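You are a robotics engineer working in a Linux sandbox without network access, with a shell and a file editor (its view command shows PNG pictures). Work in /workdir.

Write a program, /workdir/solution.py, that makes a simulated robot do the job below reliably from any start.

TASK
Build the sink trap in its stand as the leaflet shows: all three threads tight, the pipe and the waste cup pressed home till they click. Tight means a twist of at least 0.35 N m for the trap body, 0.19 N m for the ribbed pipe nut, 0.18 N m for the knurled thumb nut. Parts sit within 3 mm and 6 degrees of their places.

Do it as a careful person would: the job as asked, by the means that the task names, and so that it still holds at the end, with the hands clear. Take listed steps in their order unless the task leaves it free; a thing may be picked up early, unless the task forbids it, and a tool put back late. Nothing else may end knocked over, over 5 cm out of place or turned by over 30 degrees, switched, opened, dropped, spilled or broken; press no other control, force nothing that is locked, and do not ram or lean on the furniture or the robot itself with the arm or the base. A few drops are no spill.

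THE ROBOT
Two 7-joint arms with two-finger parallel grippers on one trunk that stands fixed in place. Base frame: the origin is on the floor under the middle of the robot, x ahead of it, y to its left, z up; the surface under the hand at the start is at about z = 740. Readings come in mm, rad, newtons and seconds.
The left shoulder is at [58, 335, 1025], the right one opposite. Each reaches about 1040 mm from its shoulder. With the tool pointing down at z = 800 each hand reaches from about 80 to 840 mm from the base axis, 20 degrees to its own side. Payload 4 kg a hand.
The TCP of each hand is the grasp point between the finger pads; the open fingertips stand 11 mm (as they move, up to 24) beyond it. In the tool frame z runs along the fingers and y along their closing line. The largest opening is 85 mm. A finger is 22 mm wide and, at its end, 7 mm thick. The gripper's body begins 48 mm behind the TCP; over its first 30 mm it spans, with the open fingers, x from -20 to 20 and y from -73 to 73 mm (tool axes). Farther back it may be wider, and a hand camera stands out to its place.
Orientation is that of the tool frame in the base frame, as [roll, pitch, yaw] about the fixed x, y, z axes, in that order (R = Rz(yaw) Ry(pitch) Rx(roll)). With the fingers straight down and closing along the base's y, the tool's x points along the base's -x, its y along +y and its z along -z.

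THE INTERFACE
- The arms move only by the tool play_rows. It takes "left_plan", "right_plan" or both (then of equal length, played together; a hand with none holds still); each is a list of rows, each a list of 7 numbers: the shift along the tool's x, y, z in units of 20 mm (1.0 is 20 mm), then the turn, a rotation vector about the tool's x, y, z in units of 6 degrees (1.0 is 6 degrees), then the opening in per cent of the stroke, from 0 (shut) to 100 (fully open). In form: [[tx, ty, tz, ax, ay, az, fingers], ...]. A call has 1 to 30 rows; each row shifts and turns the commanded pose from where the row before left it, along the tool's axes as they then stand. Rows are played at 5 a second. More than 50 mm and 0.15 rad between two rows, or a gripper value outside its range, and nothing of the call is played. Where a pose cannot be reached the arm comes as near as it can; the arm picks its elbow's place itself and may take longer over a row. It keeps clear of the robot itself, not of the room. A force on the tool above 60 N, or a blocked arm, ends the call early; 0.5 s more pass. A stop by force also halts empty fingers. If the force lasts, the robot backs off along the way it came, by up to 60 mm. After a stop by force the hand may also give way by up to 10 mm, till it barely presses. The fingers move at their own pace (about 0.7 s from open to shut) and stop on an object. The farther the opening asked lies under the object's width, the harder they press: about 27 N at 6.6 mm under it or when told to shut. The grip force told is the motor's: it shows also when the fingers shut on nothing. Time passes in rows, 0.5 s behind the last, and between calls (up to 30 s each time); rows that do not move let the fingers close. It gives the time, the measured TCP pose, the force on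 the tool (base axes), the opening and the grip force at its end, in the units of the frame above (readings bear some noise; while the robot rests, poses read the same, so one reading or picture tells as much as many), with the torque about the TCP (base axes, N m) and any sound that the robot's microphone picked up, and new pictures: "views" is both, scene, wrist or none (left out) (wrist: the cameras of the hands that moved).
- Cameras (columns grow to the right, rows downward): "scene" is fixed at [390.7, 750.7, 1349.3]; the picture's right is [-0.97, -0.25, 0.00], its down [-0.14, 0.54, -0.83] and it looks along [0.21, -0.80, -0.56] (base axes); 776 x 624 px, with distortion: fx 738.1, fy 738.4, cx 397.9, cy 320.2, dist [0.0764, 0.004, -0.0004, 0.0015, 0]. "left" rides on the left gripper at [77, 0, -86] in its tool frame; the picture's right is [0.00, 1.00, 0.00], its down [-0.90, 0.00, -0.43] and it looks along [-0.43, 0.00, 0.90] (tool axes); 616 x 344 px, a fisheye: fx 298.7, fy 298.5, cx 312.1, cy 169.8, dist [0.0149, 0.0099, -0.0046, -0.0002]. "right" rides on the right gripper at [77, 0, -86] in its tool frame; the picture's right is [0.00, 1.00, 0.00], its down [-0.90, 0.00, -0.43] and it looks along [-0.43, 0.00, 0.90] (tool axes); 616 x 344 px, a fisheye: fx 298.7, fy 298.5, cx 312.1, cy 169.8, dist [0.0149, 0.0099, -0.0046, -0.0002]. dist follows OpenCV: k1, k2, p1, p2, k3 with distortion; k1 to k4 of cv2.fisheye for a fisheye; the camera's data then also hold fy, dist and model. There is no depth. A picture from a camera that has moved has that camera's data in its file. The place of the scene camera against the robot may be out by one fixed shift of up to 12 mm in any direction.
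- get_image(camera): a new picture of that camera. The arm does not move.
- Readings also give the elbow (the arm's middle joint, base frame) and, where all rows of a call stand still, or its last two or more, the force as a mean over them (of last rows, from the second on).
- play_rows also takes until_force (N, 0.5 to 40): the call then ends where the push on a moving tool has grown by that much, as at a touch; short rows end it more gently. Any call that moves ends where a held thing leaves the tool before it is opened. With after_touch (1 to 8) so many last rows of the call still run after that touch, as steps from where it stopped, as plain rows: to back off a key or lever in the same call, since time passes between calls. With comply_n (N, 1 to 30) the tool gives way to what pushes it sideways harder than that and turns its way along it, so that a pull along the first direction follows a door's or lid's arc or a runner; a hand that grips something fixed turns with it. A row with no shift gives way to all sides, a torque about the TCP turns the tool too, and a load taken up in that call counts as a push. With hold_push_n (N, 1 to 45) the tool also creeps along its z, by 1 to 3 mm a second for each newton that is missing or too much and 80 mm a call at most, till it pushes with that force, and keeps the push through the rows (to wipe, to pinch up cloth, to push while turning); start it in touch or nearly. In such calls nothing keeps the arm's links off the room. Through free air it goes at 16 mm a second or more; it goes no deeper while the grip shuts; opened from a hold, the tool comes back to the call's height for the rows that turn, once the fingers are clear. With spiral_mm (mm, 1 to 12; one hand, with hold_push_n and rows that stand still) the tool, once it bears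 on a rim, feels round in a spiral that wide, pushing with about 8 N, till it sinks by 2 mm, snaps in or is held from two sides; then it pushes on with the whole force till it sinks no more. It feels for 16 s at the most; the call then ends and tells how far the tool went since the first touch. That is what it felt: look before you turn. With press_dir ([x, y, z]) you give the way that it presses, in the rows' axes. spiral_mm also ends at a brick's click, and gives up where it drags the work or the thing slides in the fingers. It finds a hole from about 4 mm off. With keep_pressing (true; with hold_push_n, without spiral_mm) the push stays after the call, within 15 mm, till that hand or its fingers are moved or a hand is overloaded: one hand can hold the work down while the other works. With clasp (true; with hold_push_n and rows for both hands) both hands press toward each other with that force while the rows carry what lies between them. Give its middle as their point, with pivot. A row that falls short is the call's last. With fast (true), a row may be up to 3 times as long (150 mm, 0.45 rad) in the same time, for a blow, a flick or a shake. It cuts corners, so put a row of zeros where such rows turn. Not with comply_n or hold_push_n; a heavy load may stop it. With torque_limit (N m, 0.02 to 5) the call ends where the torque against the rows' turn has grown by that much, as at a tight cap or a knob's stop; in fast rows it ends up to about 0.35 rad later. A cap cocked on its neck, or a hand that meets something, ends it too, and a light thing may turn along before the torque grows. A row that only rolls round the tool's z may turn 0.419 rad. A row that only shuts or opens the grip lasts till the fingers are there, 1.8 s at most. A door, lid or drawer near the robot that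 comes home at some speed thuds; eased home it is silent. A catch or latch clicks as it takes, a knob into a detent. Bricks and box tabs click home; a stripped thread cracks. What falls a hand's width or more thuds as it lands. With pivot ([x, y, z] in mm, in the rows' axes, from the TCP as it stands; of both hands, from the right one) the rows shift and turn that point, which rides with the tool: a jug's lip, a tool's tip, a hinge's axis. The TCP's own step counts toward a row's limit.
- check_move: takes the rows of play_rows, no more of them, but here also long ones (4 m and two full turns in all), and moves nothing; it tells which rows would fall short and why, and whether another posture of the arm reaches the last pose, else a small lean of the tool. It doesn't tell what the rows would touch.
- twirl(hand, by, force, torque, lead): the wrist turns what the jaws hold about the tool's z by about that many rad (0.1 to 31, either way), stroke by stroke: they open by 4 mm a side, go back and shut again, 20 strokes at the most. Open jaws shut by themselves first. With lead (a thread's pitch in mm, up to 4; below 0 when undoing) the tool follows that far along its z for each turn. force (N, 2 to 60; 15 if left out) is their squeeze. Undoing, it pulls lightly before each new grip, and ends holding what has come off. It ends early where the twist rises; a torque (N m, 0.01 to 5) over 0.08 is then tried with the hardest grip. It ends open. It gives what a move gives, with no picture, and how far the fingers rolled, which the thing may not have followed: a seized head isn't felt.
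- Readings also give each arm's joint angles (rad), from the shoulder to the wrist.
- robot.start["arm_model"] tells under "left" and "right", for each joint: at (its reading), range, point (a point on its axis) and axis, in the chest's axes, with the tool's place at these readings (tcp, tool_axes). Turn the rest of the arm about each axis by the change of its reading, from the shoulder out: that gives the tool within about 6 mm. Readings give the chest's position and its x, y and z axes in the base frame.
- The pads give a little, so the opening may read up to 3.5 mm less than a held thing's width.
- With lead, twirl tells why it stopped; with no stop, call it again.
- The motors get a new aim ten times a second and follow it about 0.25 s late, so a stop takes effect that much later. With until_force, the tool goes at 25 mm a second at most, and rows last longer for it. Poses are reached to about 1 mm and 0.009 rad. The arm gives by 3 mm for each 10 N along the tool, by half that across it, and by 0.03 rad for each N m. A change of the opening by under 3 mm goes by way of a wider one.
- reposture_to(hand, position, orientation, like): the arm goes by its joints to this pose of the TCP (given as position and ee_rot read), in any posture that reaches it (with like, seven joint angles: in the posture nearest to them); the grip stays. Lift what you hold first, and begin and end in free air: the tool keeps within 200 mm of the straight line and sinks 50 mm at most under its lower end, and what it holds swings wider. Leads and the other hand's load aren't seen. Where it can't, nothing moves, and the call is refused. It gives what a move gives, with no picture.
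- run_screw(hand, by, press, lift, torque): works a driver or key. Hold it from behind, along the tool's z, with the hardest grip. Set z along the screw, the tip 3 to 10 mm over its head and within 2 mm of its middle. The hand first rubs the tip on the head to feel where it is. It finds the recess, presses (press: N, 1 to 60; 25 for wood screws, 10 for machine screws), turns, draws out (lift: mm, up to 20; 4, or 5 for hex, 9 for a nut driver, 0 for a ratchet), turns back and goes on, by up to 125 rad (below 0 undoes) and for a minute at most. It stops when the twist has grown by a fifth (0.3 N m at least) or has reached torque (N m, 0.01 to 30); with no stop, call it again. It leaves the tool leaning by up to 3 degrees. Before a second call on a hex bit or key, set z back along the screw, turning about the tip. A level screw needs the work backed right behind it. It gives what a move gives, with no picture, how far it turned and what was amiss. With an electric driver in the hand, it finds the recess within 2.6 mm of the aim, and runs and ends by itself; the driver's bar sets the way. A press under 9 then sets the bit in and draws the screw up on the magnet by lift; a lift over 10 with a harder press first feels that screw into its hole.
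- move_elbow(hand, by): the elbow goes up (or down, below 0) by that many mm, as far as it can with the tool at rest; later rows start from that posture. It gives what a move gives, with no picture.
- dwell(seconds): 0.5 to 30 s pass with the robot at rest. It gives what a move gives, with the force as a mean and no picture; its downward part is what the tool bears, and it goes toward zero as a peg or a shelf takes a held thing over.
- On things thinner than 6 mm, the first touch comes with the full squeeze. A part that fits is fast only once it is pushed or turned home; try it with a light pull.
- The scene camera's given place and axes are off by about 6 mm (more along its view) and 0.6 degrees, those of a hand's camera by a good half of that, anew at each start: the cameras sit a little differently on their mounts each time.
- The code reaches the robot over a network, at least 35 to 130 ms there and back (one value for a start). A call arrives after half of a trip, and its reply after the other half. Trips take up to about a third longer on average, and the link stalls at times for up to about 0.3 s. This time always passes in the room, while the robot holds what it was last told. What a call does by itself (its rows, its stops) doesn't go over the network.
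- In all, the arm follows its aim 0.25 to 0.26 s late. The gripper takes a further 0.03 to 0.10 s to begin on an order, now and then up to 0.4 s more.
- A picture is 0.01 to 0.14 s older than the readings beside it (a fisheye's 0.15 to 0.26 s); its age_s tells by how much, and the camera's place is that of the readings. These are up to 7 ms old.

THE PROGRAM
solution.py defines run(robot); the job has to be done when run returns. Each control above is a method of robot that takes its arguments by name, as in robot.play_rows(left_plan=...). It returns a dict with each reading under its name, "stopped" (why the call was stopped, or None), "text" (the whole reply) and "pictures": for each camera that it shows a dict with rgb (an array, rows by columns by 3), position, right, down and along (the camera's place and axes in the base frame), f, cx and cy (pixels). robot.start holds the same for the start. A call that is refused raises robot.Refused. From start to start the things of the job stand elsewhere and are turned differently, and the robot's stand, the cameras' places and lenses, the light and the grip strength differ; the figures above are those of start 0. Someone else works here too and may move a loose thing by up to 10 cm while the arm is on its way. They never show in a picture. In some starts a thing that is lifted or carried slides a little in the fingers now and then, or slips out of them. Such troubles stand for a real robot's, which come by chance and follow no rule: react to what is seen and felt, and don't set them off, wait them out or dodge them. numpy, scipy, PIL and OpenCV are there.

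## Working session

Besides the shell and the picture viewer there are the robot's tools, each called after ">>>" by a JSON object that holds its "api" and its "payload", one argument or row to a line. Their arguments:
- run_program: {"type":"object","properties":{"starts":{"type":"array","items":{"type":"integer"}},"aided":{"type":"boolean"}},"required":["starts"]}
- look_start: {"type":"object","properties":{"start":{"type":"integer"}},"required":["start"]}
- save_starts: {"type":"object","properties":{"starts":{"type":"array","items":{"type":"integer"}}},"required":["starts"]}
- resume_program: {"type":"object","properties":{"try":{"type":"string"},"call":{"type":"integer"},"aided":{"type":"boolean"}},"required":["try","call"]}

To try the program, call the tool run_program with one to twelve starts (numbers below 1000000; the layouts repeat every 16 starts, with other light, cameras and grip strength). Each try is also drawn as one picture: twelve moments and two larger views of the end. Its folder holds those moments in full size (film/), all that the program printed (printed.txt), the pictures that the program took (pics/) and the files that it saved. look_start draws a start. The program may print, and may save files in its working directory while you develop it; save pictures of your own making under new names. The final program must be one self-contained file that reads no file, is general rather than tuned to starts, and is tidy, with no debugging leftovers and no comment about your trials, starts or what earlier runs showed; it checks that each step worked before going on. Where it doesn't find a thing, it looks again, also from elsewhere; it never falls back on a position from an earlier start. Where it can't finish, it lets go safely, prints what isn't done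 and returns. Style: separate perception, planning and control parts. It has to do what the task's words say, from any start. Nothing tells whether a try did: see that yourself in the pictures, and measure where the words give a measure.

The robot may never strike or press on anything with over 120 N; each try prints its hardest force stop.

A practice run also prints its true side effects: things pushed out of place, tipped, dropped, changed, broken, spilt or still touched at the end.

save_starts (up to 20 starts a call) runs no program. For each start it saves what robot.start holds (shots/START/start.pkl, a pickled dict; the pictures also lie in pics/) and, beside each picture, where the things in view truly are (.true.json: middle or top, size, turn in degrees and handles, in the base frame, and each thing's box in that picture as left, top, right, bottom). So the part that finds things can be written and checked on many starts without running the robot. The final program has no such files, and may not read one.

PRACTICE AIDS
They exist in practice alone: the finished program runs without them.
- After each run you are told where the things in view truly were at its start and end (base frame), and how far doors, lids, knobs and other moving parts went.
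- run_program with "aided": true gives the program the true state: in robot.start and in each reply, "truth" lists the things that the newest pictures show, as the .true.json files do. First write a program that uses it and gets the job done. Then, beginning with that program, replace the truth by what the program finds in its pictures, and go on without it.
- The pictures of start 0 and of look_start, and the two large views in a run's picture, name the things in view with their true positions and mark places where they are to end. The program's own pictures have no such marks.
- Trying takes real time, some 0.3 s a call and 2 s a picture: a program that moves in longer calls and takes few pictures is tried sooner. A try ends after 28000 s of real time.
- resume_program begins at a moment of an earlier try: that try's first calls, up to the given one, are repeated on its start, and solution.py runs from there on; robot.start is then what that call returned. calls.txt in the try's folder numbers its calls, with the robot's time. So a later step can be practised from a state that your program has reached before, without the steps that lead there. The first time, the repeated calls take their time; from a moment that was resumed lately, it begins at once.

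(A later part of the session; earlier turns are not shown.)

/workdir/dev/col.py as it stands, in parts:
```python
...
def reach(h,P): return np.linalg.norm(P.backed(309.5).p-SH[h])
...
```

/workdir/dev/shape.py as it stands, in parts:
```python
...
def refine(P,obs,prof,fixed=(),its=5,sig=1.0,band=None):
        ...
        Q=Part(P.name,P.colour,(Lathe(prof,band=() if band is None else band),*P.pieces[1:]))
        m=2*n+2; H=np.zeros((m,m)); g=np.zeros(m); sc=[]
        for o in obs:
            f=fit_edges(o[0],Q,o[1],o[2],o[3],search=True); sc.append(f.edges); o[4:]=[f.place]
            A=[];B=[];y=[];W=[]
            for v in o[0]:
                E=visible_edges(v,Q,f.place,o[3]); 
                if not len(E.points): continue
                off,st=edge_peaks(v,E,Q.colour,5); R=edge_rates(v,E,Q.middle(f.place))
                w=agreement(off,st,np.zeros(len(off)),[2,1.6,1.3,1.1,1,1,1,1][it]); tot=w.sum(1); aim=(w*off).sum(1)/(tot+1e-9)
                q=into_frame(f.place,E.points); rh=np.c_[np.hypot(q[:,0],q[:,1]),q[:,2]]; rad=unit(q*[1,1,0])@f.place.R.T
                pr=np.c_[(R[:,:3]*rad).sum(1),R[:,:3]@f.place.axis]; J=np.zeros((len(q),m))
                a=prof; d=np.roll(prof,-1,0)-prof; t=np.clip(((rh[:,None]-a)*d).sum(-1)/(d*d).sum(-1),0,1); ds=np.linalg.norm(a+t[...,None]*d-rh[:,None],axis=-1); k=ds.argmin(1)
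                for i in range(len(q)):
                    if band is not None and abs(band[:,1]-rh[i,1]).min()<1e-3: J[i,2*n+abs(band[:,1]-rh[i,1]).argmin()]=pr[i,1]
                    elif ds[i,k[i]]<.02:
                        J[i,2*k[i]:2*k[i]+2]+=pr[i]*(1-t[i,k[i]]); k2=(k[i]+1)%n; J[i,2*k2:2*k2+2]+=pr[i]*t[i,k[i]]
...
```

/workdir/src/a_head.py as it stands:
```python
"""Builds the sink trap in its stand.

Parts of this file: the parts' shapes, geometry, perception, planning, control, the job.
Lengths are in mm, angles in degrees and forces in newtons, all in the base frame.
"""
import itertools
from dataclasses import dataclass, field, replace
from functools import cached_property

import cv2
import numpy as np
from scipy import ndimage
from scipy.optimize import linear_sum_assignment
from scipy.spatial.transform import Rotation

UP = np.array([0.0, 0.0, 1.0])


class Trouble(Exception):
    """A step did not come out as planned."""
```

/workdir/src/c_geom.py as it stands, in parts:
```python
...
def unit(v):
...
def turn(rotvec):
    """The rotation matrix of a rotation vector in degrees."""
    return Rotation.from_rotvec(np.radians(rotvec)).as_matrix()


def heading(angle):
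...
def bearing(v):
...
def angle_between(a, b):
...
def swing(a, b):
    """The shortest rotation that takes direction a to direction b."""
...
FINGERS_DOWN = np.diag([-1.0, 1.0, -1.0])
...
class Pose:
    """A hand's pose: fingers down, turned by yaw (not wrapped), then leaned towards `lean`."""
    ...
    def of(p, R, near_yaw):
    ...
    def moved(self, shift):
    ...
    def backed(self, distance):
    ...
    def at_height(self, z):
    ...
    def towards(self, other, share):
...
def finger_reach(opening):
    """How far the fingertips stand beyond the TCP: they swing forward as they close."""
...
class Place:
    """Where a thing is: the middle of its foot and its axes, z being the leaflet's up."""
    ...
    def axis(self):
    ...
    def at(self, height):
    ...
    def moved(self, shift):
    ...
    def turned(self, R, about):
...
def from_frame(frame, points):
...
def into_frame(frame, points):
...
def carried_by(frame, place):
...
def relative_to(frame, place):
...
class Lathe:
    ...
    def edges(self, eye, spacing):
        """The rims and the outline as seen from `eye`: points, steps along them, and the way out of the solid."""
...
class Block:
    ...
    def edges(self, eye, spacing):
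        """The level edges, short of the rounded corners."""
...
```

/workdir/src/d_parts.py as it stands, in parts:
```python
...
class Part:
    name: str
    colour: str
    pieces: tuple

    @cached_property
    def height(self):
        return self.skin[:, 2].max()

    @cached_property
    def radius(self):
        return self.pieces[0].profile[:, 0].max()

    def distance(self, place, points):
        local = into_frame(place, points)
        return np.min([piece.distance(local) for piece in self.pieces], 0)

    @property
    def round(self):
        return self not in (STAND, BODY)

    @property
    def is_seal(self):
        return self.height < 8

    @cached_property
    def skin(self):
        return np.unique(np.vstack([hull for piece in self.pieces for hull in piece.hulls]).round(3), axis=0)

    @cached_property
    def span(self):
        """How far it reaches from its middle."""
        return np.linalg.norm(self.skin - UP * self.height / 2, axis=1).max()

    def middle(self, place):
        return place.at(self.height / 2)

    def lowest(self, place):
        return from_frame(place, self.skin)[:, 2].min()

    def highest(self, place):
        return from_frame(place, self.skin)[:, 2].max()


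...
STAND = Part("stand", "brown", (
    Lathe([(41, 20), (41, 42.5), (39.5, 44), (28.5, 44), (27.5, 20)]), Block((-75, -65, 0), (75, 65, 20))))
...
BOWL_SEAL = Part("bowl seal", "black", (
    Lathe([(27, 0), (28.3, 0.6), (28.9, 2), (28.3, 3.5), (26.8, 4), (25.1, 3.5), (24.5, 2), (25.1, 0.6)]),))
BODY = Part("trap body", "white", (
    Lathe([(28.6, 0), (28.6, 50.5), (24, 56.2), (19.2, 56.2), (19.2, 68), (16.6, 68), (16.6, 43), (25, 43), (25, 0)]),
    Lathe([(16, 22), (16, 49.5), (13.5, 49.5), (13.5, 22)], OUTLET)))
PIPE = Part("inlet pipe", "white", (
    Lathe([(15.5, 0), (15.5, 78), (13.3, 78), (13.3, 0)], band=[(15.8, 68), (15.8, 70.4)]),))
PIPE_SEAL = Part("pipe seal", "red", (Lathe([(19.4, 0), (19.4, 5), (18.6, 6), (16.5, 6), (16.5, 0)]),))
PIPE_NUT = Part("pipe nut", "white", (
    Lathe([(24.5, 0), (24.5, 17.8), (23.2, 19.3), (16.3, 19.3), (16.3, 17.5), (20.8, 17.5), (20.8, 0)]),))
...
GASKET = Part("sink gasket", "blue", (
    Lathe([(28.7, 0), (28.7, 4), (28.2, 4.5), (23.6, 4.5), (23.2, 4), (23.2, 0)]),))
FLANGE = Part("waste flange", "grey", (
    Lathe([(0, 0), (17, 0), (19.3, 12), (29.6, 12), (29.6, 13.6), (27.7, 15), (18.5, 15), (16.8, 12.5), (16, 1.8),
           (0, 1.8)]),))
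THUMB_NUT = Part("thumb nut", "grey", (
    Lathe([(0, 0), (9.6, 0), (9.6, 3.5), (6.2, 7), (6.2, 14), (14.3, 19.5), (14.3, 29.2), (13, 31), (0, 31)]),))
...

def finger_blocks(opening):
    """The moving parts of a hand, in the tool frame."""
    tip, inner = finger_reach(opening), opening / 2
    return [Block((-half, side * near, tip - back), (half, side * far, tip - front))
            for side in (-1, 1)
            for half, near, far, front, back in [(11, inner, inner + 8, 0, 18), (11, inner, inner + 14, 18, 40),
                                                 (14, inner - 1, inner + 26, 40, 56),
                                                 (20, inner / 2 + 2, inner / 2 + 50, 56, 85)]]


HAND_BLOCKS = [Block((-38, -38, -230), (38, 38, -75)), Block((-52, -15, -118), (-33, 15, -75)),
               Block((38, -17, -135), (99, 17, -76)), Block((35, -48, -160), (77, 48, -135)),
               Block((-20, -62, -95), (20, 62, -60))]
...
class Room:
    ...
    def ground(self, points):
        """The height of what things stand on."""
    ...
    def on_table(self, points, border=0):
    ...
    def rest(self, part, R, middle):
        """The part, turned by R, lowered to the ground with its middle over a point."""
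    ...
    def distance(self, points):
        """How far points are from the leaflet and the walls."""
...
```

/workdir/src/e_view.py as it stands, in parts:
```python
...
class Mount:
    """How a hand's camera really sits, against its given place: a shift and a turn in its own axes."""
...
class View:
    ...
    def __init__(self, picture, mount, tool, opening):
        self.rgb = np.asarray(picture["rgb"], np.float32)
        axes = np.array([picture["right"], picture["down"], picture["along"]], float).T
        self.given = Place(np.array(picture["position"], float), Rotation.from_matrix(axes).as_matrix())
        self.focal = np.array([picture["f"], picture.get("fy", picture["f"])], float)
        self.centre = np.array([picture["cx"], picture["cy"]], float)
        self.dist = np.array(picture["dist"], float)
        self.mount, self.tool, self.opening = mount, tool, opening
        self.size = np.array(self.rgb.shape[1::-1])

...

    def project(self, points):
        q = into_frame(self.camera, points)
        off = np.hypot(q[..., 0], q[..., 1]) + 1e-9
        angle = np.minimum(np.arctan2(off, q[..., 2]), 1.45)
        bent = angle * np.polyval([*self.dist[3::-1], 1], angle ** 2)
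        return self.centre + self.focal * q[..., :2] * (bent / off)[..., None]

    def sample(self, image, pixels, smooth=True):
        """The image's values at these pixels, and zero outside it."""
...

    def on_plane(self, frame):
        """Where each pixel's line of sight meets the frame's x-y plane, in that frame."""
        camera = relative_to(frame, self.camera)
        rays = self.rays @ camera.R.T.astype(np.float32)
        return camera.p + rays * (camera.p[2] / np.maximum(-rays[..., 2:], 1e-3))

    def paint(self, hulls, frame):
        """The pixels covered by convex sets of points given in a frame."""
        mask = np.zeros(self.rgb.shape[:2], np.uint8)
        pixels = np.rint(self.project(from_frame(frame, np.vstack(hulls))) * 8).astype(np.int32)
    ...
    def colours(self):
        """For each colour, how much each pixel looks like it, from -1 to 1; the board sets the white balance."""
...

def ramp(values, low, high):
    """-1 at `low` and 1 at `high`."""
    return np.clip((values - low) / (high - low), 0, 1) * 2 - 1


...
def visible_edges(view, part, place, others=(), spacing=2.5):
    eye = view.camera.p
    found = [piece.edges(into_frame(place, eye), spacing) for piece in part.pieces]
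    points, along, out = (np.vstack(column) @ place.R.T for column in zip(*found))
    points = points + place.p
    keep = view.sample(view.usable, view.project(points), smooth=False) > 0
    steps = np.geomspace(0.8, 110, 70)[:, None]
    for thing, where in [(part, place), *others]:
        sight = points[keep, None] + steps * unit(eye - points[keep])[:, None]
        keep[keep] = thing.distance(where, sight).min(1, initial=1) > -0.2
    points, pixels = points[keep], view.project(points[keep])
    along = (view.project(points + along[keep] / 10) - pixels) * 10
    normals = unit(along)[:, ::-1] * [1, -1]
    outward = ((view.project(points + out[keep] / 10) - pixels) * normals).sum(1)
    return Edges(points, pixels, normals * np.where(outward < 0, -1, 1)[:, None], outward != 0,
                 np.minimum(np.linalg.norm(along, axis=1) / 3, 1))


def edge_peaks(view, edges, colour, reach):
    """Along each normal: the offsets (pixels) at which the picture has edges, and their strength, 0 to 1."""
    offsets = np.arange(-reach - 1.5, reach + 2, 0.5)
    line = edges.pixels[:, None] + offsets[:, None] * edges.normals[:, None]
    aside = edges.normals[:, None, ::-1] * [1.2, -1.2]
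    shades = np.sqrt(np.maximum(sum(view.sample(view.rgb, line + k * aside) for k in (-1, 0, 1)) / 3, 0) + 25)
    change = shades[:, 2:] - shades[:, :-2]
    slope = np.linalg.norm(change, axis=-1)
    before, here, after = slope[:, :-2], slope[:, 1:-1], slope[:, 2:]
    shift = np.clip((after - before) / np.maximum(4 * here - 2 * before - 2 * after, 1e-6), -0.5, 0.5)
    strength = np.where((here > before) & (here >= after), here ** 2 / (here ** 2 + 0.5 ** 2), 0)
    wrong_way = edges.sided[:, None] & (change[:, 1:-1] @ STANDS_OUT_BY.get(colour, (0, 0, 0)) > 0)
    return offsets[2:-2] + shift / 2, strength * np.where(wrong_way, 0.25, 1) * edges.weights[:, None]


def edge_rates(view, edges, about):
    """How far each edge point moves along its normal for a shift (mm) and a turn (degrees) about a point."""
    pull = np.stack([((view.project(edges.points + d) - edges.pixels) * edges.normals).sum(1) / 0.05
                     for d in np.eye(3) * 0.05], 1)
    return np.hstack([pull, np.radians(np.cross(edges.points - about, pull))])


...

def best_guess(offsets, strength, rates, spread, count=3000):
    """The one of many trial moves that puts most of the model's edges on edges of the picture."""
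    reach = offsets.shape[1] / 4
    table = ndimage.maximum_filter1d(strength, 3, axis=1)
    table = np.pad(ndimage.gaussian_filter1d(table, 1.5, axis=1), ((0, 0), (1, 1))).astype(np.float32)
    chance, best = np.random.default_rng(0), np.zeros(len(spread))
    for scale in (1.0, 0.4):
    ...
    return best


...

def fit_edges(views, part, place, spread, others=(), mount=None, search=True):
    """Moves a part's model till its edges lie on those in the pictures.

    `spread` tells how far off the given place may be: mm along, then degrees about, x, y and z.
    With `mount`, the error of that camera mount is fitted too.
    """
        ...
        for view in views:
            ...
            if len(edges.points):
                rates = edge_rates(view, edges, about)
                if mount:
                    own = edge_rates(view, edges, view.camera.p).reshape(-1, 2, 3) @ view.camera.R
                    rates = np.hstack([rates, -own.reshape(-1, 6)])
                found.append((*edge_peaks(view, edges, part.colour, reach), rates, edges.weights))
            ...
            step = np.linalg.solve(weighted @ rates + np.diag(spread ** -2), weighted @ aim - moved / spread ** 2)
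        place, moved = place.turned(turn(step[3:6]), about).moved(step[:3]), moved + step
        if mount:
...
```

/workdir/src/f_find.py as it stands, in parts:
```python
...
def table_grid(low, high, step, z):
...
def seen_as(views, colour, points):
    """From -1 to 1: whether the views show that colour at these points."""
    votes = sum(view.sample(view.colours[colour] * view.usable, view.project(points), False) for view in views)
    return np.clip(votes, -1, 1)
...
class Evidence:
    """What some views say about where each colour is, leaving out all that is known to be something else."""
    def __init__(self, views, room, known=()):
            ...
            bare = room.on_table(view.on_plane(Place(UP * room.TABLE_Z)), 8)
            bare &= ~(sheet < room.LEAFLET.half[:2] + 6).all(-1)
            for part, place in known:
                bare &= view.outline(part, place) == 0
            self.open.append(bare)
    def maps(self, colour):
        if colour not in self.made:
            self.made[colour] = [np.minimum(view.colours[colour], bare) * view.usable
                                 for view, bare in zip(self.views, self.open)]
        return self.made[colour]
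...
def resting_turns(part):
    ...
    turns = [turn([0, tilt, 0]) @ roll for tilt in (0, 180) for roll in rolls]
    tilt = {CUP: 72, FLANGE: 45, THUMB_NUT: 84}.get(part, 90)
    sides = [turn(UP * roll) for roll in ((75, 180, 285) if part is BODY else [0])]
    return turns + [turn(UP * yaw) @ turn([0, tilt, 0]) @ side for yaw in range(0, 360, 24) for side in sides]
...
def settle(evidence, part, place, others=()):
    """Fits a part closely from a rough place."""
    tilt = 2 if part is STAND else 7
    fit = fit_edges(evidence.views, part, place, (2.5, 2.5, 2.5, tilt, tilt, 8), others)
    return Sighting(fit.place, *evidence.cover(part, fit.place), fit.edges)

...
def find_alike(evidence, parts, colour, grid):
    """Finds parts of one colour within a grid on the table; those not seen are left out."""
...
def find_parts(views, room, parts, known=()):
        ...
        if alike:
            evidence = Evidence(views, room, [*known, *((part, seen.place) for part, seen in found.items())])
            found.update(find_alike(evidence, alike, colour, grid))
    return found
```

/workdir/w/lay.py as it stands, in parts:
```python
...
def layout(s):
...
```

```bash
cd /workdir; python - <<'E'
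s=open('src/e_view.py').read()
s=s.replace('''        self.rgb = np.asarray(picture["rgb"], np.float32)
''','''        self.rgb = np.asarray(picture["rgb"], np.uint8)
''')
s=s.replace('''    @cached_property
    def rays(self):
        """Each pixel's line of sight in the camera's axes."""
        flat = (np.indices(self.size).T - self.centre) / self.focal
        bent = np.linalg.norm(flat, axis=-1, keepdims=True)
        table = np.linspace(0, 1.45, 200)
        angle = np.interp(bent, table * np.polyval([*self.dist[3::-1], 1], table ** 2), table)
        return np.dstack([unit(flat) * np.sin(angle), np.cos(angle)]).astype(np.float32)

    def on_plane(self, frame):
        """Where each pixel's line of sight meets the frame's x-y plane, in that frame."""
        camera = relative_to(frame, self.camera)
        rays = self.rays @ camera.R.T.astype(np.float32)
        return camera.p + rays * (camera.p[2] / np.maximum(-rays[..., 2:], 1e-3))
''','''    def on_plane(self, frame):
        """Where the line of sight of every second pixel meets the frame's x-y plane, in that frame."""
        flat = (np.indices(self.size).T[::2, ::2] + 0.5 - self.centre) / self.focal
        table = np.linspace(0, 1.45, 200)
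        angle = np.interp(np.linalg.norm(flat, axis=-1, keepdims=True), self.bend(table), table)
        camera = relative_to(frame, self.camera)
        rays = np.dstack([unit(flat) * np.sin(angle), np.cos(angle)]) @ camera.R.T
        return camera.p + rays * (camera.p[2] / np.maximum(-rays[..., 2:], 1e-3))
''')
s=s.replace('''    def project(self, points):
        q = into_frame(self.camera, points)
        off = np.hypot(q[..., 0], q[..., 1]) + 1e-9
        angle = np.minimum(np.arctan2(off, q[..., 2]), 1.45)
        bent = angle * np.polyval([*self.dist[3::-1], 1], angle ** 2)
        return''','''    def bend(self, angle):
        k, square = self.dist, angle * angle
        return angle * (1 + square * (k[0] + square * (k[1] + square * (k[2] + square * k[3]))))

    def project(self, points):
        q = into_frame(self.camera, points)
        off = np.hypot(q[..., 0], q[..., 1]) + 1e-9
        bent = self.bend(np.minimum(np.arctan2(off, q[..., 2]), 1.45))
        return''')
a=s.index("    @cached_property\n    def colours(self):"); b=s.index("def ramp(")
s=s[:a]+'''    @cached_property
    def tints(self):
        """How red, blue and bright each pixel is; the green board sets the white balance and the exposure."""
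        light = np.log(cv2.GaussianBlur(self.rgb.astype(np.float32), (0, 0), 0.7) + 8)
        red, blue, bright = light[..., 0] - light[..., 1], light[..., 2] - light[..., 1], light[..., 1]
        board = (red < -0.24) & (blue < -0.04) & (blue > -0.42) & (bright > 4)
        if board.sum() < 1500:
            return red - 0.02, blue + 0.05, bright - np.median(bright) + 0.2
        return (red - np.clip(np.median(red[board]) + 0.39, -0.1, 0.1),
                blue - np.clip(np.median(blue[board]) + 0.17, -0.15, 0.1), bright - np.median(bright[board]))

    def likeness(self, colour):
        """How much each pixel looks like the colour, from -1 to 1; 0 where it does not tell."""
        red, blue, bright = self.tints
        green, wood = -0.92 * red - 0.4 * blue, 0.55 * red - 0.83 * blue
        lit, tests = 1, {
            "green": [(green, 0.15, 0.3), (blue, 0.1, 0)],
            "blue": [(blue, 0.05, 0.3)],
            "red": [(red, 0.15, 0.5), (blue + 0.3 * red, -0.25, -0.05)],
            "brown": [(wood, 0.36, 0.52), (red, 0.1, 0.25)],
        }.get(colour)
        if colour == "black":
            groove = cv2.morphologyEx(bright, cv2.MORPH_BLACKHAT, np.ones((19, 19), np.uint8))
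            tests = [(bright, -0.3, -0.6), (groove, 0.25, 0.65), (green, 0.42, 0.3)]
        elif tests is None:
            lit = np.clip((bright + 1.2) / 0.5, 0, 1)
            tests = [(green, 0.27, 0.13), (wood, 0.24, 0.12), (blue, 0.25, 0.15), (red, 0.4, 0.3)]
            tests += {"white": [(np.maximum(bright, -0.6), -1, 0.3)],
                      "grey": [(np.minimum(bright, 0.6), 1.2, 0.2)]}.get(colour, [])
        return (np.minimum.reduce([ramp(*test) for test in tests]) * lit * self.usable).astype(np.float32)


'''+s[b:]
s=s.replace("    shades = np.sqrt(np.maximum(sum(view.sample(view.rgb, line + k * aside) for k in (-1, 0, 1)) / 3, 0) + 25)","    shades = np.sqrt(sum(view.sample(view.rgb, line + k * aside).astype(float) for k in (-1, 0, 1)) / 3 + 25)")
s=s.replace("def fit_edges(views, part, place, spread, others=(), mount=None, search=True):","def fit_edges(views, part, place, spread, others=(), axes=np.eye(3), mount=None, search=True):")
s=s.replace("mm along, then degrees about, x, y and z.","mm along, then degrees about, the three `axes`.")
s=s.replace("                rates = edge_rates(view, edges, about)\n","                rates = edge_rates(view, edges, about, axes)\n")
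s=s.replace('''                    own = edge_rates(view, edges, view.camera.p).reshape(-1, 2, 3) @ view.camera.R
                    rates = np.hstack([rates, -own.reshape(-1, 6)])''','''                    rates = np.hstack([rates, -edge_rates(view, edges, view.camera.p, view.camera.R)])''')
s=s.replace("def edge_rates(view, edges, about):","def edge_rates(view, edges, about, axes):").replace("return np.hstack([pull, np.radians(np.cross(edges.points - about, pull))])","return np.hstack([pull @ axes, np.radians(np.cross(edges.points - about, pull)) @ axes])")
s=s.replace("place.turned(turn(step[3:6]), about).moved(step[:3]), moved + step","place.turned(turn(axes @ step[3:6]), about).moved(axes @ step[:3]), moved + step")
s=s.replace('''def best_guess(offsets, strength, rates, spread, count=3000):''','''def best_guess(offsets, strength, rates, spread, count=2500):''')
s=s.replace('''    reach = offsets.shape[1] / 4
    table = ndimage.maximum_filter1d(strength, 3, axis=1)''','''    reach, some = offsets.shape[1] / 4, slice(None, None, 1 + len(rates) // 400)
    table, rates = ndimage.maximum_filter1d(strength[some], 3, axis=1), rates[some]''')
s=s.replace("    steps = np.geomspace(0.8, 110, 70)[:, None]","    steps = np.geomspace(0.8, 110, 45)[:, None]")
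s=s.replace('''    points = points + place.p
    keep = view.sample(view.usable, view.project(points), smooth=False) > 0
''','''    points = points + place.p
    keep = view.sample(view.usable, view.project(points), smooth=False) > 0
''')
open('src/e_view.py','w').write(s)
s=open('dev/shape.py').read().replace("edge_rates(v,E,Q.middle(f.place))","edge_rates(v,E,Q.middle(f.place),np.eye(3))"); open('dev/shape.py','w').write(s)
s=open('src/f_find.py').read()
s=s.replace("view.sample(view.colours[colour] * view.usable, view.project(points), False)","view.sample(view.likeness(colour), view.project(points), False)")
s=s.replace('''            bare &= ~(sheet < room.LEAFLET.half[:2] + 6).all(-1)
''','''            bare &= ~(sheet < room.LEAFLET.half[:2] + 6).all(-1)
            bare = cv2.resize(bare.astype(np.uint8), tuple(view.size), interpolation=cv2.INTER_NEAREST)
''')
s=s.replace('''            self.made[colour] = [np.minimum(view.colours[colour], bare) * view.usable
                                 for view, bare in zip(self.views, self.open)]''','''            self.made[colour] = [np.minimum(view.likeness(colour), bare) for view, bare in zip(self.views, self.open)]''')
s=s.replace('''    @property
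    def worth(self):''','''    @property
    def sure(self):
        return self.edges > 0.52 and self.share > 0.15

    @property
    def worth(self):''')
s=s.replace('''    fit = fit_edges(evidence.views, part, place, (2.5, 2.5, 2.5, tilt, tilt, 8), others)
''','''    fit = fit_edges(evidence.views, part, place, (2.5, 2.5, 2.5, tilt, tilt, 0.1 if part.round else 8), others)
''')
s=s.replace('''            found.update(find_alike(evidence, alike, colour, grid))
    return found
''','''            seen = find_alike(evidence, alike, colour, grid)
            for part in alike: trace("  found", part.name, seen.get(part))  #dev
            found.update({part: sighting.place for part, sighting in seen.items() if sighting.sure})
    return found


def find_again(views, room, part, place, others):
    """The part's exact place if it is still about there, else None. One that stands flat is set on the ground."""
    evidence, near = Evidence(views, room, others), neighbours(part, place, others)
    guesses = [place]
    if part in (PIPE, PIPE_NUT):
        guesses.append(place.turned(turn(place.R[:, 1] * 180), part.middle(place)))
    seen = max((settle(evidence, part, guess, near) for guess in guesses), key=lambda sighting: sighting.edges)
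    trace("  again", part.name, seen)  #dev
    if not seen.sure or fit_edges(views[-1:], part, seen.place, [0.3] * 6, near, search=False).edges < 0.45:
        return None
    level = swing(seen.place.axis, UP if seen.place.tilt < 90 else -UP)
    flat = room.rest(part, level @ seen.place.R, part.middle(seen.place))
    if angle_between(flat.axis, seen.place.axis) < 4 and np.linalg.norm(flat.p - seen.place.p) < 3:
        fit = fit_edges(views, part, flat, (2, 2, 0.2, 0.2, 0.2, 0.1 if part.round else 2), near, search=False)
        if fit.edges > seen.edges - 0.04:
            return fit.place
    return seen.place


def neighbours(part, place, others):
    return [(other, where) for other, where in others
            if np.linalg.norm(other.middle(where) - part.middle(place)) < other.span + part.span + 30]


def find_in_hand(view, part, hold):
    """Where a held part really is in the tool's frame, or None if it is not seen there."""
    if part.is_seal:
        return find_held_seal(view, part, hold)
    spread = (2.5, 0.4, 2.5, 0.7, 5, 0.1 if part.round else 3)
    fit = fit_edges([view], part, carried_by(view.tool, hold), spread, axes=view.tool.R)
    if fit.edges < 0.5:
        fit = max((fit_edges([view], part, carried_by(view.tool, guess), spread, axes=view.tool.R)
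                   for guess in slid(part, hold)), key=lambda other: other.edges)
    trace("  in hand", part.name, relative_to(view.tool, fit.place).p - hold.p, np.degrees(Rotation.from_matrix(relative_to(view.tool, fit.place).R @ hold.R.T).as_rotvec()), "edges %.2f" % fit.edges)  #dev
    return relative_to(view.tool, fit.place) if fit.edges > 0.42 else None


def slid(part, hold):
    """Ways in which a part may have shifted between the fingers."""
    return [hold.turned(turn([0, tip, 0]), part.middle(hold)).moved([x, 0, z])
            for x, z in [(0, 0), (6, 0), (-6, 0), (0, 6), (0, -6)] for tip in (0, -14, 14)]


def find_held_seal(view, part, hold):
    """A squeezed seal is an oval; its two ends show how far it has slid across the fingers."""
    xs = np.arange(-60, 60, 0.25)
    line = [[part.middle(hold) + (x, y, -x * hold.axis[0] / hold.axis[2]) for y in (-1.5, 0, 1.5)] for x in xs]
    seen = view.sample(view.likeness(part.colour), view.project(from_frame(view.tool, line))).mean(1)
    seen = ndimage.gaussian_filter1d(seen, 8)
    score, slide, end = max((np.interp([slide - end, slide + end], xs, seen).sum(), slide, end)
                            for slide in np.arange(-12, 12, 0.25)
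                            for end in np.arange(1.05, 1.45, 0.01) * part.radius)
    trace("  in hand", part.name, "score %.2f slide %.1f end %.1f" % (score, slide, end))  #dev
    return hold.moved([slide, 0, 0]) if score > 0.3 and abs(slide) > 1.2 else hold
''')
s=s.replace("*((part, seen.place) for part, seen in found.items())])","*found.items()])")
open('src/f_find.py','w').write(s)
E
cat > src/g_plan.py <<'E'


# ---------------------------------------------------------------- planning: what is known

@dataclass(frozen=True)
class Grip:
    """Where a part is gripped: how high over its foot, how far behind the fingertips, how wide and off its axis."""
    height: float
    depth: float
    width: float
    aside: float = 0.0


@dataclass(frozen=True)
class Thread:
    """Turns from first touch to tight, the twist that is asked for and the twist at which to stop (N m)."""
    turns: float
    pitch: float
    tight: float
    limit: float


GRIPS = {STAND: Grip(36, 10, 15.5, 34), BOWL: Grip(48, 10, 58), BOWL_SEAL: Grip(2, 4, 26), BODY: Grip(63, 5, 38),
         PIPE: Grip(60, 12, 30), PIPE_SEAL: Grip(3, 4, 18), PIPE_NUT: Grip(10, 6, 48), CUP: Grip(34.5, 7.5, 56),
         GASKET: Grip(2, 4, 26), FLANGE: Grip(13, 4, 58), THUMB_NUT: Grip(24.5, 7.5, 27.5)}
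BARREL = Grip(42, 8, 56)
THREADS = {BODY: Thread(3, 2.0, 0.35, 0.6), PIPE_NUT: Thread(3, 2.4, 0.19, 0.42), THUMB_NUT: Thread(6, 1.0, 0.18, 0.3)}
SNAPS = (PIPE, CUP)
SEATS = {STAND: 0, BOWL: 20, BOWL_SEAL: 70, BODY: 74, PIPE: 118.5, PIPE_SEAL: 142, PIPE_NUT: 133, CUP: 180,
         GASKET: 220, FLANGE: 213, THUMB_NUT: 216}
GOES_ON = {BOWL: STAND, BOWL_SEAL: BOWL, BODY: BOWL, PIPE: BODY, PIPE_SEAL: PIPE, PIPE_NUT: PIPE, CUP: PIPE,
           GASKET: CUP, FLANGE: CUP, THUMB_NUT: FLANGE}


class Arm:
    """One arm: where its hand is, how far it is open and what it carries."""

    def __init__(self, name, side):
        self.name, self.side, self.mount = name, side, Mount()
        self.shoulder = np.array([58.0, 335.0 * side, 1025.0])
        self.home = Pose(np.array([390.0, 385.0 * side, 1020.0]), 175.0 * side)
        self.pose, self.opening, self.asked = self.home, 85.0, 85.0
        self.part = self.hold = None

    def outward(self, point):
        return heading(bearing(point - self.shoulder))

    def twist(self, pose):
        """How far the wrist is wound; 180 is the middle of its range."""
        return self.side * (pose.yaw - bearing(pose.p - self.shoulder))

    def stretch(self, pose):
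        return np.linalg.norm(pose.backed(309.5).p - self.shoulder)

    def reaches(self, pose, spare=0):
        return 262 + spare <= self.stretch(pose) <= 724 - spare and 30 <= self.twist(pose) <= 325

    def pose_at(self, point, R):
        return Pose.of(point, R, bearing(point - self.shoulder) + 180 * self.side)

    def above(self, point, twist=180):
        return Pose(np.array(point, float), bearing(point - self.shoulder) + twist * self.side)

    def drawn_in(self, pose):
        """The pose, brought towards the shoulder till it is in reach."""
        while self.stretch(pose) > 722 and np.linalg.norm((pose.p - self.shoulder)[:2]) > 300:
            pose = pose.moved(-3 * self.outward(pose.p))
        return pose


@cache
def hand_points(opening):
    wrist = [heading(np.arange(0, 360, 30)) * 48 - UP * z for z in range(170, 370, 30)]
    return np.vstack([*(block.skin(8) for block in finger_blocks(opening)[::4]),
                      *(block.skin(18) for block in finger_blocks(opening) + HAND_BLOCKS), *wrist])


class World:
    """The room, the parts as last seen, those already built up, and the arms."""

    def __init__(self):
        self.left, self.right = self.arms = Arm("left", 1), Arm("right", -1)
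        self.room, self.places, self.built = None, {}, []
        self.site = None

    def others(self, *parts):
        return [(part, place) for part, place in self.places.items() if part not in parts]

    def seat(self, part):
        """Where the part belongs, over the one that it goes on."""
        below = self.places[GOES_ON[part]]
        return Place(np.array([*below.at(GOES_ON[part].height)[:2], self.places[STAND].p[2] + SEATS[part]]))

    def top(self):
        return max(part.highest(self.places[part]) for part in self.built)

    def clearance(self, arm, pose, opening, ignore=(), carrying=False, ground=True):
        """The least distance from the hand in that pose to anything else."""
        if self.room is None:
            return 100.0
        points = hand_points(round(opening))
        if carrying and arm.part:
            points = np.vstack([points, from_frame(arm.hold, arm.part.skin)])
        points = from_frame(pose, points)
        gaps = [self.room.distance(points).min(), self.headroom(points) if ground else 100]
        for part, place in self.others(*ignore):
            close = points[((points - part.middle(place)) ** 2).sum(1) < (part.span + 40) ** 2]
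            gaps.append(part.distance(place, close).min(initial=40))
        other = self.left if arm is self.right else self.right
        local = into_frame(other.pose, points)
        close = local[(np.abs(local - (0, 0, -170)) < (140, 140, 240)).all(1)]
        gaps += [block.distance(close).min(initial=40) for block in finger_blocks(other.opening) + HAND_BLOCKS]
        return min(gaps)

    def headroom(self, points):
        return (points[:, 2] - self.room.ground(points)).min()


def cheapest(options, penalty, accept=None):
    """The best of (cost, option) pairs. The dearer penalty is only worked out as needed; None rules one out."""
    queue = [(cost, k, False, option) for k, (cost, option) in enumerate(options)]
    heapq.heapify(queue)
    while queue:
        cost, k, priced, option = heapq.heappop(queue)
        if priced and (accept is None or accept(option)):
            return option
        extra = None if priced else penalty(option)
        if extra is not None:
            heapq.heappush(queue, (cost + extra, k, True, option))
    return None


def crowding(gap, least=2.0):
    """The penalty for passing this close to something."""
    return None if gap < least else 3 * max(0.0, 14 - gap)


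def awkwardness(arm, pose):
    lean = np.array([*pose.lean, 0])
    in_line = abs(lean @ arm.outward(pose.p)) if np.linalg.norm(lean) > 32 else 0
    return (0.3 * np.linalg.norm(lean) + 0.3 * in_line + abs(arm.twist(pose) - 180) / 25
            + max(0, arm.stretch(pose) - 640) / 12)


# ---------------------------------------------------------------- planning: paths

def route(world, arm, goal):
    """Poses that lead to the goal clear of everything: straight if possible, else up, over or round."""
    start, opening = arm.pose, max(arm.opening, arm.asked)

    def gap(pose):
        return world.clearance(arm, pose, opening, carrying=True)

    def lifted(pose, z):
        return arm.drawn_in(pose.at_height(max(z, pose.p[2])))

    ends = [(start.p, gap(start)), (goal.p, gap(goal))]

    def shortfall(stops):
        worst = 0.0
        for a, b in zip([start, *stops], stops):
            for share in np.linspace(0, 1, int(effort(a, b) / 22) + 2)[1:]:
                pose = a.towards(b, share)
                wanted = min(22, *(own - 2 + 0.2 * np.linalg.norm(pose.p - end) for end, own in ends))
                worst = max(worst, wanted - gap(pose), arm.stretch(pose) - 730, 255 - arm.stretch(pose))
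                if worst > 15:
                    return None
        return 60 * worst

    ways = [[goal]]
    for z in (860, 900, 950, 1000, 1050, 1100):
        up, over = lifted(start, z), lifted(goal, z)
        ways += [[up, goal], [over, goal], [up, over, goal]]
        for x, y in ((340, 150), (430, 250), (560, 280), (680, 150)):
            aside = lifted(replace(start.towards(goal, 0.5), p=np.array([x, y * arm.side, z], float)), z)
            ways += [[aside, goal], [up, aside, over, goal]]
    ways = [[b for a, b in zip([start, *way], way) if effort(a, b) > 1 or b is goal] for way in ways]
    way = cheapest([(sum(effort(a, b) + 40 for a, b in zip([start, *way], way)), way) for way in ways], shortfall)
    if way is None:
        raise Trouble(f"no clear path for the {arm.name} hand")
    return way


def effort(a, b):
    """The length of a move, a degree counting as much as six millimetres."""
    return max(np.linalg.norm(b.p - a.p), 6 * (abs(b.yaw - a.yaw) + np.linalg.norm(np.subtract(b.lean, a.lean))))


# ---------------------------------------------------------------- planning: grasps and places to set down

@dataclass(frozen=True)
class Grasp:
    """`slant` is the angle between the fingers and the part's axis; `opening` is that before the grip."""
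    arm: Arm
    part: Part
    pose: Pose
    hold: Place
    slant: float
    opening: float
    width: float


def closing_lines(place):
    if 50 < place.tilt < 130:
        return [side * unit(np.cross(place.axis, UP)) for side in (1, -1)]
    lines = heading(np.arange(0, 360, 15))
    return unit(lines - np.outer(lines @ place.axis, place.axis))


def grasps(arm, part, place, slants, lines=None, grip=None):
    """All grasps of the part that the arm reaches, each with a first cost."""
    grip = grip or (BARREL if part is BODY and place.tilt > 50 else GRIPS[part])
    full = 2 * part.radius if part.is_seal else grip.width + 1
    openings = (42,) if part is STAND else (min(85, full + 16), full + 8)
    for line, slant in itertools.product(closing_lines(place) if lines is None else lines, slants):
        along = turn(line * slant) @ -place.axis
        if angle_between(along, -UP) > 56:
            continue
        for opening, short in itertools.product(openings, (0, 1.2, 2.4) if part.is_seal else (0, 2.5)):
            point = place.at(grip.height) + line * grip.aside
            point = point - along * (finger_reach(grip.width) - grip.depth + short)
            pose = arm.pose_at(point, np.array([np.cross(line, along), line, along]).T)
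            if arm.reaches(pose) and arm.reaches(pose.backed(45)):
                cost = awkwardness(arm, pose) + 4 * short + (6 if opening < openings[0] else 0)
                yield cost, Grasp(arm, part, pose, relative_to(pose, place), abs(slant), opening, grip.width)


def grasp_penalty(world, grasp):
    arm, part, pose = grasp.arm, grasp.part, grasp.pose
    tips = min(world.headroom(from_frame(pose, hand_points(round(w)))) for w in (grasp.width, grasp.opening))
    if tips < (0.3 if part.is_seal else 1.2):
        return None
    own = part.distance(world.places[part], from_frame(pose, hand_points(round(grasp.opening)))).min()
    gap = min(world.clearance(arm, pose.backed(back), grasp.opening, [part], ground=False) for back in (0, 25, 55))
    return None if own < 1.5 else crowding(gap)


def signed(*angles):
    return sorted({sign * angle for angle in angles for sign in (1, -1)})


def placing_poses(arm, hold, tilt, yaws):
    """Orientations of the hand in which the held part stands at that tilt."""
    now = FINGERS_DOWN @ hold.axis
    wanted = min((turn([0, sign * tilt, 0]) @ UP for sign in (1, -1)), key=lambda axis: -axis @ now)
    return [turn(UP * yaw) @ swing(now, wanted) @ FINGERS_DOWN for yaw in yaws]


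def pose_for(arm, hold, R, foot):
    return arm.pose_at(foot - R @ hold.p, R)


def plan_building(world, arm, part, hold):
    """The pose in which the arm holds the part on its seat."""
    def penalty(pose):
        rise = world.top() + 30 - world.seat(part).p[2]
        if not (arm.reaches(pose) and arm.reaches(pose.moved(UP * rise))):
            return None
        return crowding(min(world.clearance(arm, pose.moved(UP * up), 75, world.built) for up in (8, rise)))

    twist = 70 if part in THREADS else 180
    poses = [pose_for(arm, hold, R, world.seat(part).p) for R in placing_poses(arm, hold, 0, range(0, 360, 15))]
    return cheapest([(abs(arm.twist(pose) - twist) / 10, pose) for pose in poses], penalty)


def plan_direct_grasp(world, part, habit, accept):
    """A grasp with which the part can go straight onto the trap."""
    place = world.places[part]
    if place.tilt > 50:
        return None
    arms = [world.right] if part in THREADS else world.arms
    slants = signed(0, 3) if part in THREADS else signed(0, 3, 6, 9, 13, 18)
    options = [(cost + 2 * grasp.slant + habit(grasp), grasp)
               for arm in arms for cost, grasp in grasps(arm, part, place, slants)]
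    return cheapest(options, lambda grasp: grasp_penalty(world, grasp),
                    lambda grasp: plan_building(world, grasp.arm, part, grasp.hold) and accept(grasp.arm, grasp.pose))


def plan_moving_grasp(world, part, habit, accept):
    """A grasp with which the part can be set down better: upright, or from upside down at least lying."""
    place = world.places[part]
    slants = signed(0, 3, 6, 10, 15, 20, 26, 32, 38, 45, 52, 70, 80, 90, 100, 110, 128, 135, 142)
    options = []
    for arm in world.arms:
        for cost, grasp in grasps(arm, part, place, slants):
            if grasp.slant < 55:
                options.append((cost + 0.7 * grasp.slant + habit(grasp), grasp))
            elif place.tilt > 50:
                options.append((cost + 200 + habit(grasp), grasp))

    def can_set_down(grasp):
        return accept(grasp.arm, grasp.pose) and plan_setting_down(world, grasp.arm, part, grasp.hold, accept)

    return cheapest(options, lambda grasp: grasp_penalty(world, grasp), can_set_down)


def free_spots(world, arm, part):
    """Flat spots with room around them, within easy reach and out of the way of the building."""
    room, spots = world.room, table_grid((310, -380), (680, 400), 20.0, 800).reshape(-1, 3)
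    around = room.ground(spots[:, None] + heading(np.arange(0, 360, 20)) * (part.span + 8))
    good = (np.ptp(around, axis=1) == 0) & (around[:, 0] == room.ground(spots)) & room.on_table(spots, 80)
    good &= ~in_the_way(world.site, spots, part.span + 25)
    for user in {arm, world.right if part in THREADS else arm}:
        good &= np.abs(np.linalg.norm((spots - user.shoulder)[:, :2], axis=1) - 500) < 170
    gaps = np.min([np.linalg.norm((spots - other.middle(place))[:, :2], axis=1) - other.span
                   for other, place in world.others(part)], 0) - part.span
    now = arm.pose.p if arm.part else world.places[part].p
    costs = np.linalg.norm((spots - now)[:, :2], axis=1) / 40 + np.maximum(70 - gaps, 0) / 2
    return sorted(zip(costs[good & (gaps > 20)], spots[good & (gaps > 20)]), key=lambda pair: pair[0])[:12]


def plan_setting_down(world, arm, part, hold, accept):
    """The pose in which the held part touches down on a free spot; the stand goes to the site."""
    tilt = 0 if angle_between(hold.axis, -UP) < 62 else LYING.get(part, 90)
    if part is STAND:
        now = bearing(placing_poses(arm, hold, 0, [0])[0] @ hold.R[:, 0])
        spots, yaws = [(0, world.site.p)], (90 - now, 270 - now)
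    else:
        spots, yaws = free_spots(world, arm, part), range(0, 360, 30)
    options = []
    for (cost, spot), R in itertools.product(spots, placing_poses(arm, hold, tilt, yaws)):
        place = world.room.rest(part, R @ hold.R, spot)
        pose = pose_for(arm, hold, R, place.p)
        if arm.reaches(pose) and arm.reaches(pose.moved(UP * 50)):
            options.append((cost + awkwardness(arm, pose) + 15 * abs(place.axis @ arm.outward(spot)), pose))

    def penalty(pose):
        if world.headroom(from_frame(pose, hand_points(round(GRIPS[part].width)))) < 1:
            return None
        opening = 42 if part is STAND else min(85, 2 * part.radius + 14)
        return crowding(min(world.clearance(arm, pose.backed(back), opening, [part], ground=False) for back in (0, 50)))

    return cheapest(options, penalty, lambda pose: accept(arm, pose))


# ---------------------------------------------------------------- planning: the site

def in_the_way(site, points, radius):
    """Whether things there would hinder the work at the site or the hand that holds it from the side."""
    back, aside, _ = np.moveaxis(into_frame(site, points), -1, 0)
    return (np.hypot(back, aside) < 100 + radius) | (np.hypot(back - np.clip(back, 0, 330), aside) < 68 + radius)


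def plan_site(world):
    """Where to build: level, in reach of both hands and with few parts to clear away.

    The site's x axis points to the side from which the left hand holds the trap. Returns it and those parts.
    """
    room, stand, options = world.room, world.places[STAND], []
    tried = [room.rest(STAND, turn(UP * 90), spot) for spot in table_grid((380, -120), (610, 121), 15.0, 0).reshape(-1, 3)]
    for place in tried + ([stand] if stand.tilt < 1 else []):
        under = room.ground(from_frame(place, table_grid((-80, -70), (81, 71), 5.0, 0)))
        if under.max() > place.p[2] + 1 or under[7:-7, 5:-5].min() < place.p[2] - 1 or under.max() == room.RIB_Z:
            continue
        if not all(arm.reaches(arm.above(place.at(320))) for arm in world.arms):
            continue
        gaps = {part: STAND.distance(place, from_frame(where, part.skin)).min() for part, where in world.others(STAND)}
        if any(gaps[part] < 25 for part in gaps if part.is_seal):
            continue
        for side in (95, 105, 115, 125):
            site = Place(place.p, turn(UP * side))
            if all(world.left.reaches(holding_pose(site, part).backed(back), 10)
                   for part in (BOWL, CUP) for back in (0, 80)):
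                blocking = [part for part, where in world.others(STAND) if not part.is_seal and (
                    gaps[part] < 18 or part not in (BOWL, BODY) and in_the_way(site, part.middle(where), part.span))]
                cost = 100 * len(blocking) + np.hypot(place.p[0] - 530, place.p[1]) / 2 + abs(side - 110) / 2
                options.append((cost + (0 if place is stand else 70), site, blocking))
    if not options:
        raise Trouble("there is no room to build")
    return min(options, key=lambda option: option[0])[1:]


def holding_pose(site, part):
    """The left hand lying on its side, camera on top, round the bowl's collar or the cup's."""
    pitch, height, short = (82, 62, 6) if part is BOWL else (88, 206, 8)
    return Pose(site.at(height), site.yaw, tuple(-site.R[:2, 0] * pitch)).backed(short)
E
python - <<'E'
s=open('/workdir/src/a_head.py').read()
s=s.replace("import itertools\n","import heapq\nimport itertools\n").replace("from functools import cached_property","from functools import cache, cached_property")
open('/workdir/src/a_head.py','w').write(s)
s=open('/workdir/src/f_find.py').read()
s=s.replace("    tilt = {CUP: 72, FLANGE: 45, THUMB_NUT: 84}.get(part, 90)\n","    tilt = LYING.get(part, 90)\n")
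open('/workdir/src/f_find.py','w').write(s)
s=open('/workdir/src/d_parts.py').read()
s=s.replace("\n\n\ndef finger_blocks","\nLYING = {CUP: 72, FLANGE: 45, THUMB_NUT: 84}\n\n\ndef finger_blocks")
open('/workdir/src/d_parts.py','w').write(s)
s=open('/workdir/src/c_geom.py').read()
s=s.replace('''    @property
    def R(self):
        return turn([self.lean''','''    @cached_property
    def R(self):
        return turn([self.lean''')
s=s.replace('''    return Rotation.from_rotvec(np.radians(rotvec)).as_matrix()''','''    return cv2.Rodrigues(np.radians(np.asarray(rotvec, float)))[0]''')
open('/workdir/src/c_geom.py','w').write(s)
E
python - <<'E'
import sys; sys.path.insert(0,'/workdir/w')
from lay import layout
for s in range(16):
    T=layout(s); print(s,[(n[-9:],t['centre'],t['tilt'],t['yaw']) for n,t in T.items() if t['tilt']>2])
E
```

```text
0 [('nlet pipe', [439.0, 100.0, 755.0], 90, -89.0), ('waste cup', [822.0, -306.0, 768.0], 16, 94.0)]
1 [('trap body', [474.0, 228.0, 777.0], 10, 156.0)]
2 [('rap stand', [459.0, -188.0, 766.0], 3, 70.0), ('trap bowl', [484.0, 186.0, 775.0], 12, 117.0)]
3 []
4 [(' pipe nut', [435.0, 28.0, 754.0], 11, 168.0)]
5 []
6 []
7 [('trap body', [478.0, 16.0, 778.0], 9, -88.0), ('thumb nut', [832.0, -283.0, 753.0], 78, 83.0)]
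8 [('trap body', [466.0, 109.0, 776.0], 9, 172.0), ('nlet pipe', [447.0, 249.0, 755.0], 90, 88.0)]
9 [('rap stand', [451.0, -63.0, 766.0], 3, 178.0)]
10 [(' pipe nut', [496.0, -176.0, 756.0], 16, -69.0)]
11 [(' pipe nut', [763.0, -271.0, 756.0], 17, -30.0)]
12 []
13 [('thumb nut', [392.0, -197.0, 755.0], 180, -59.0)]
14 [('thumb nut', [394.0, 96.0, 755.0], 180, -122.0)]
15 [('trap bowl', [436.0, -116.0, 776.0], 13, -113.0)]
```

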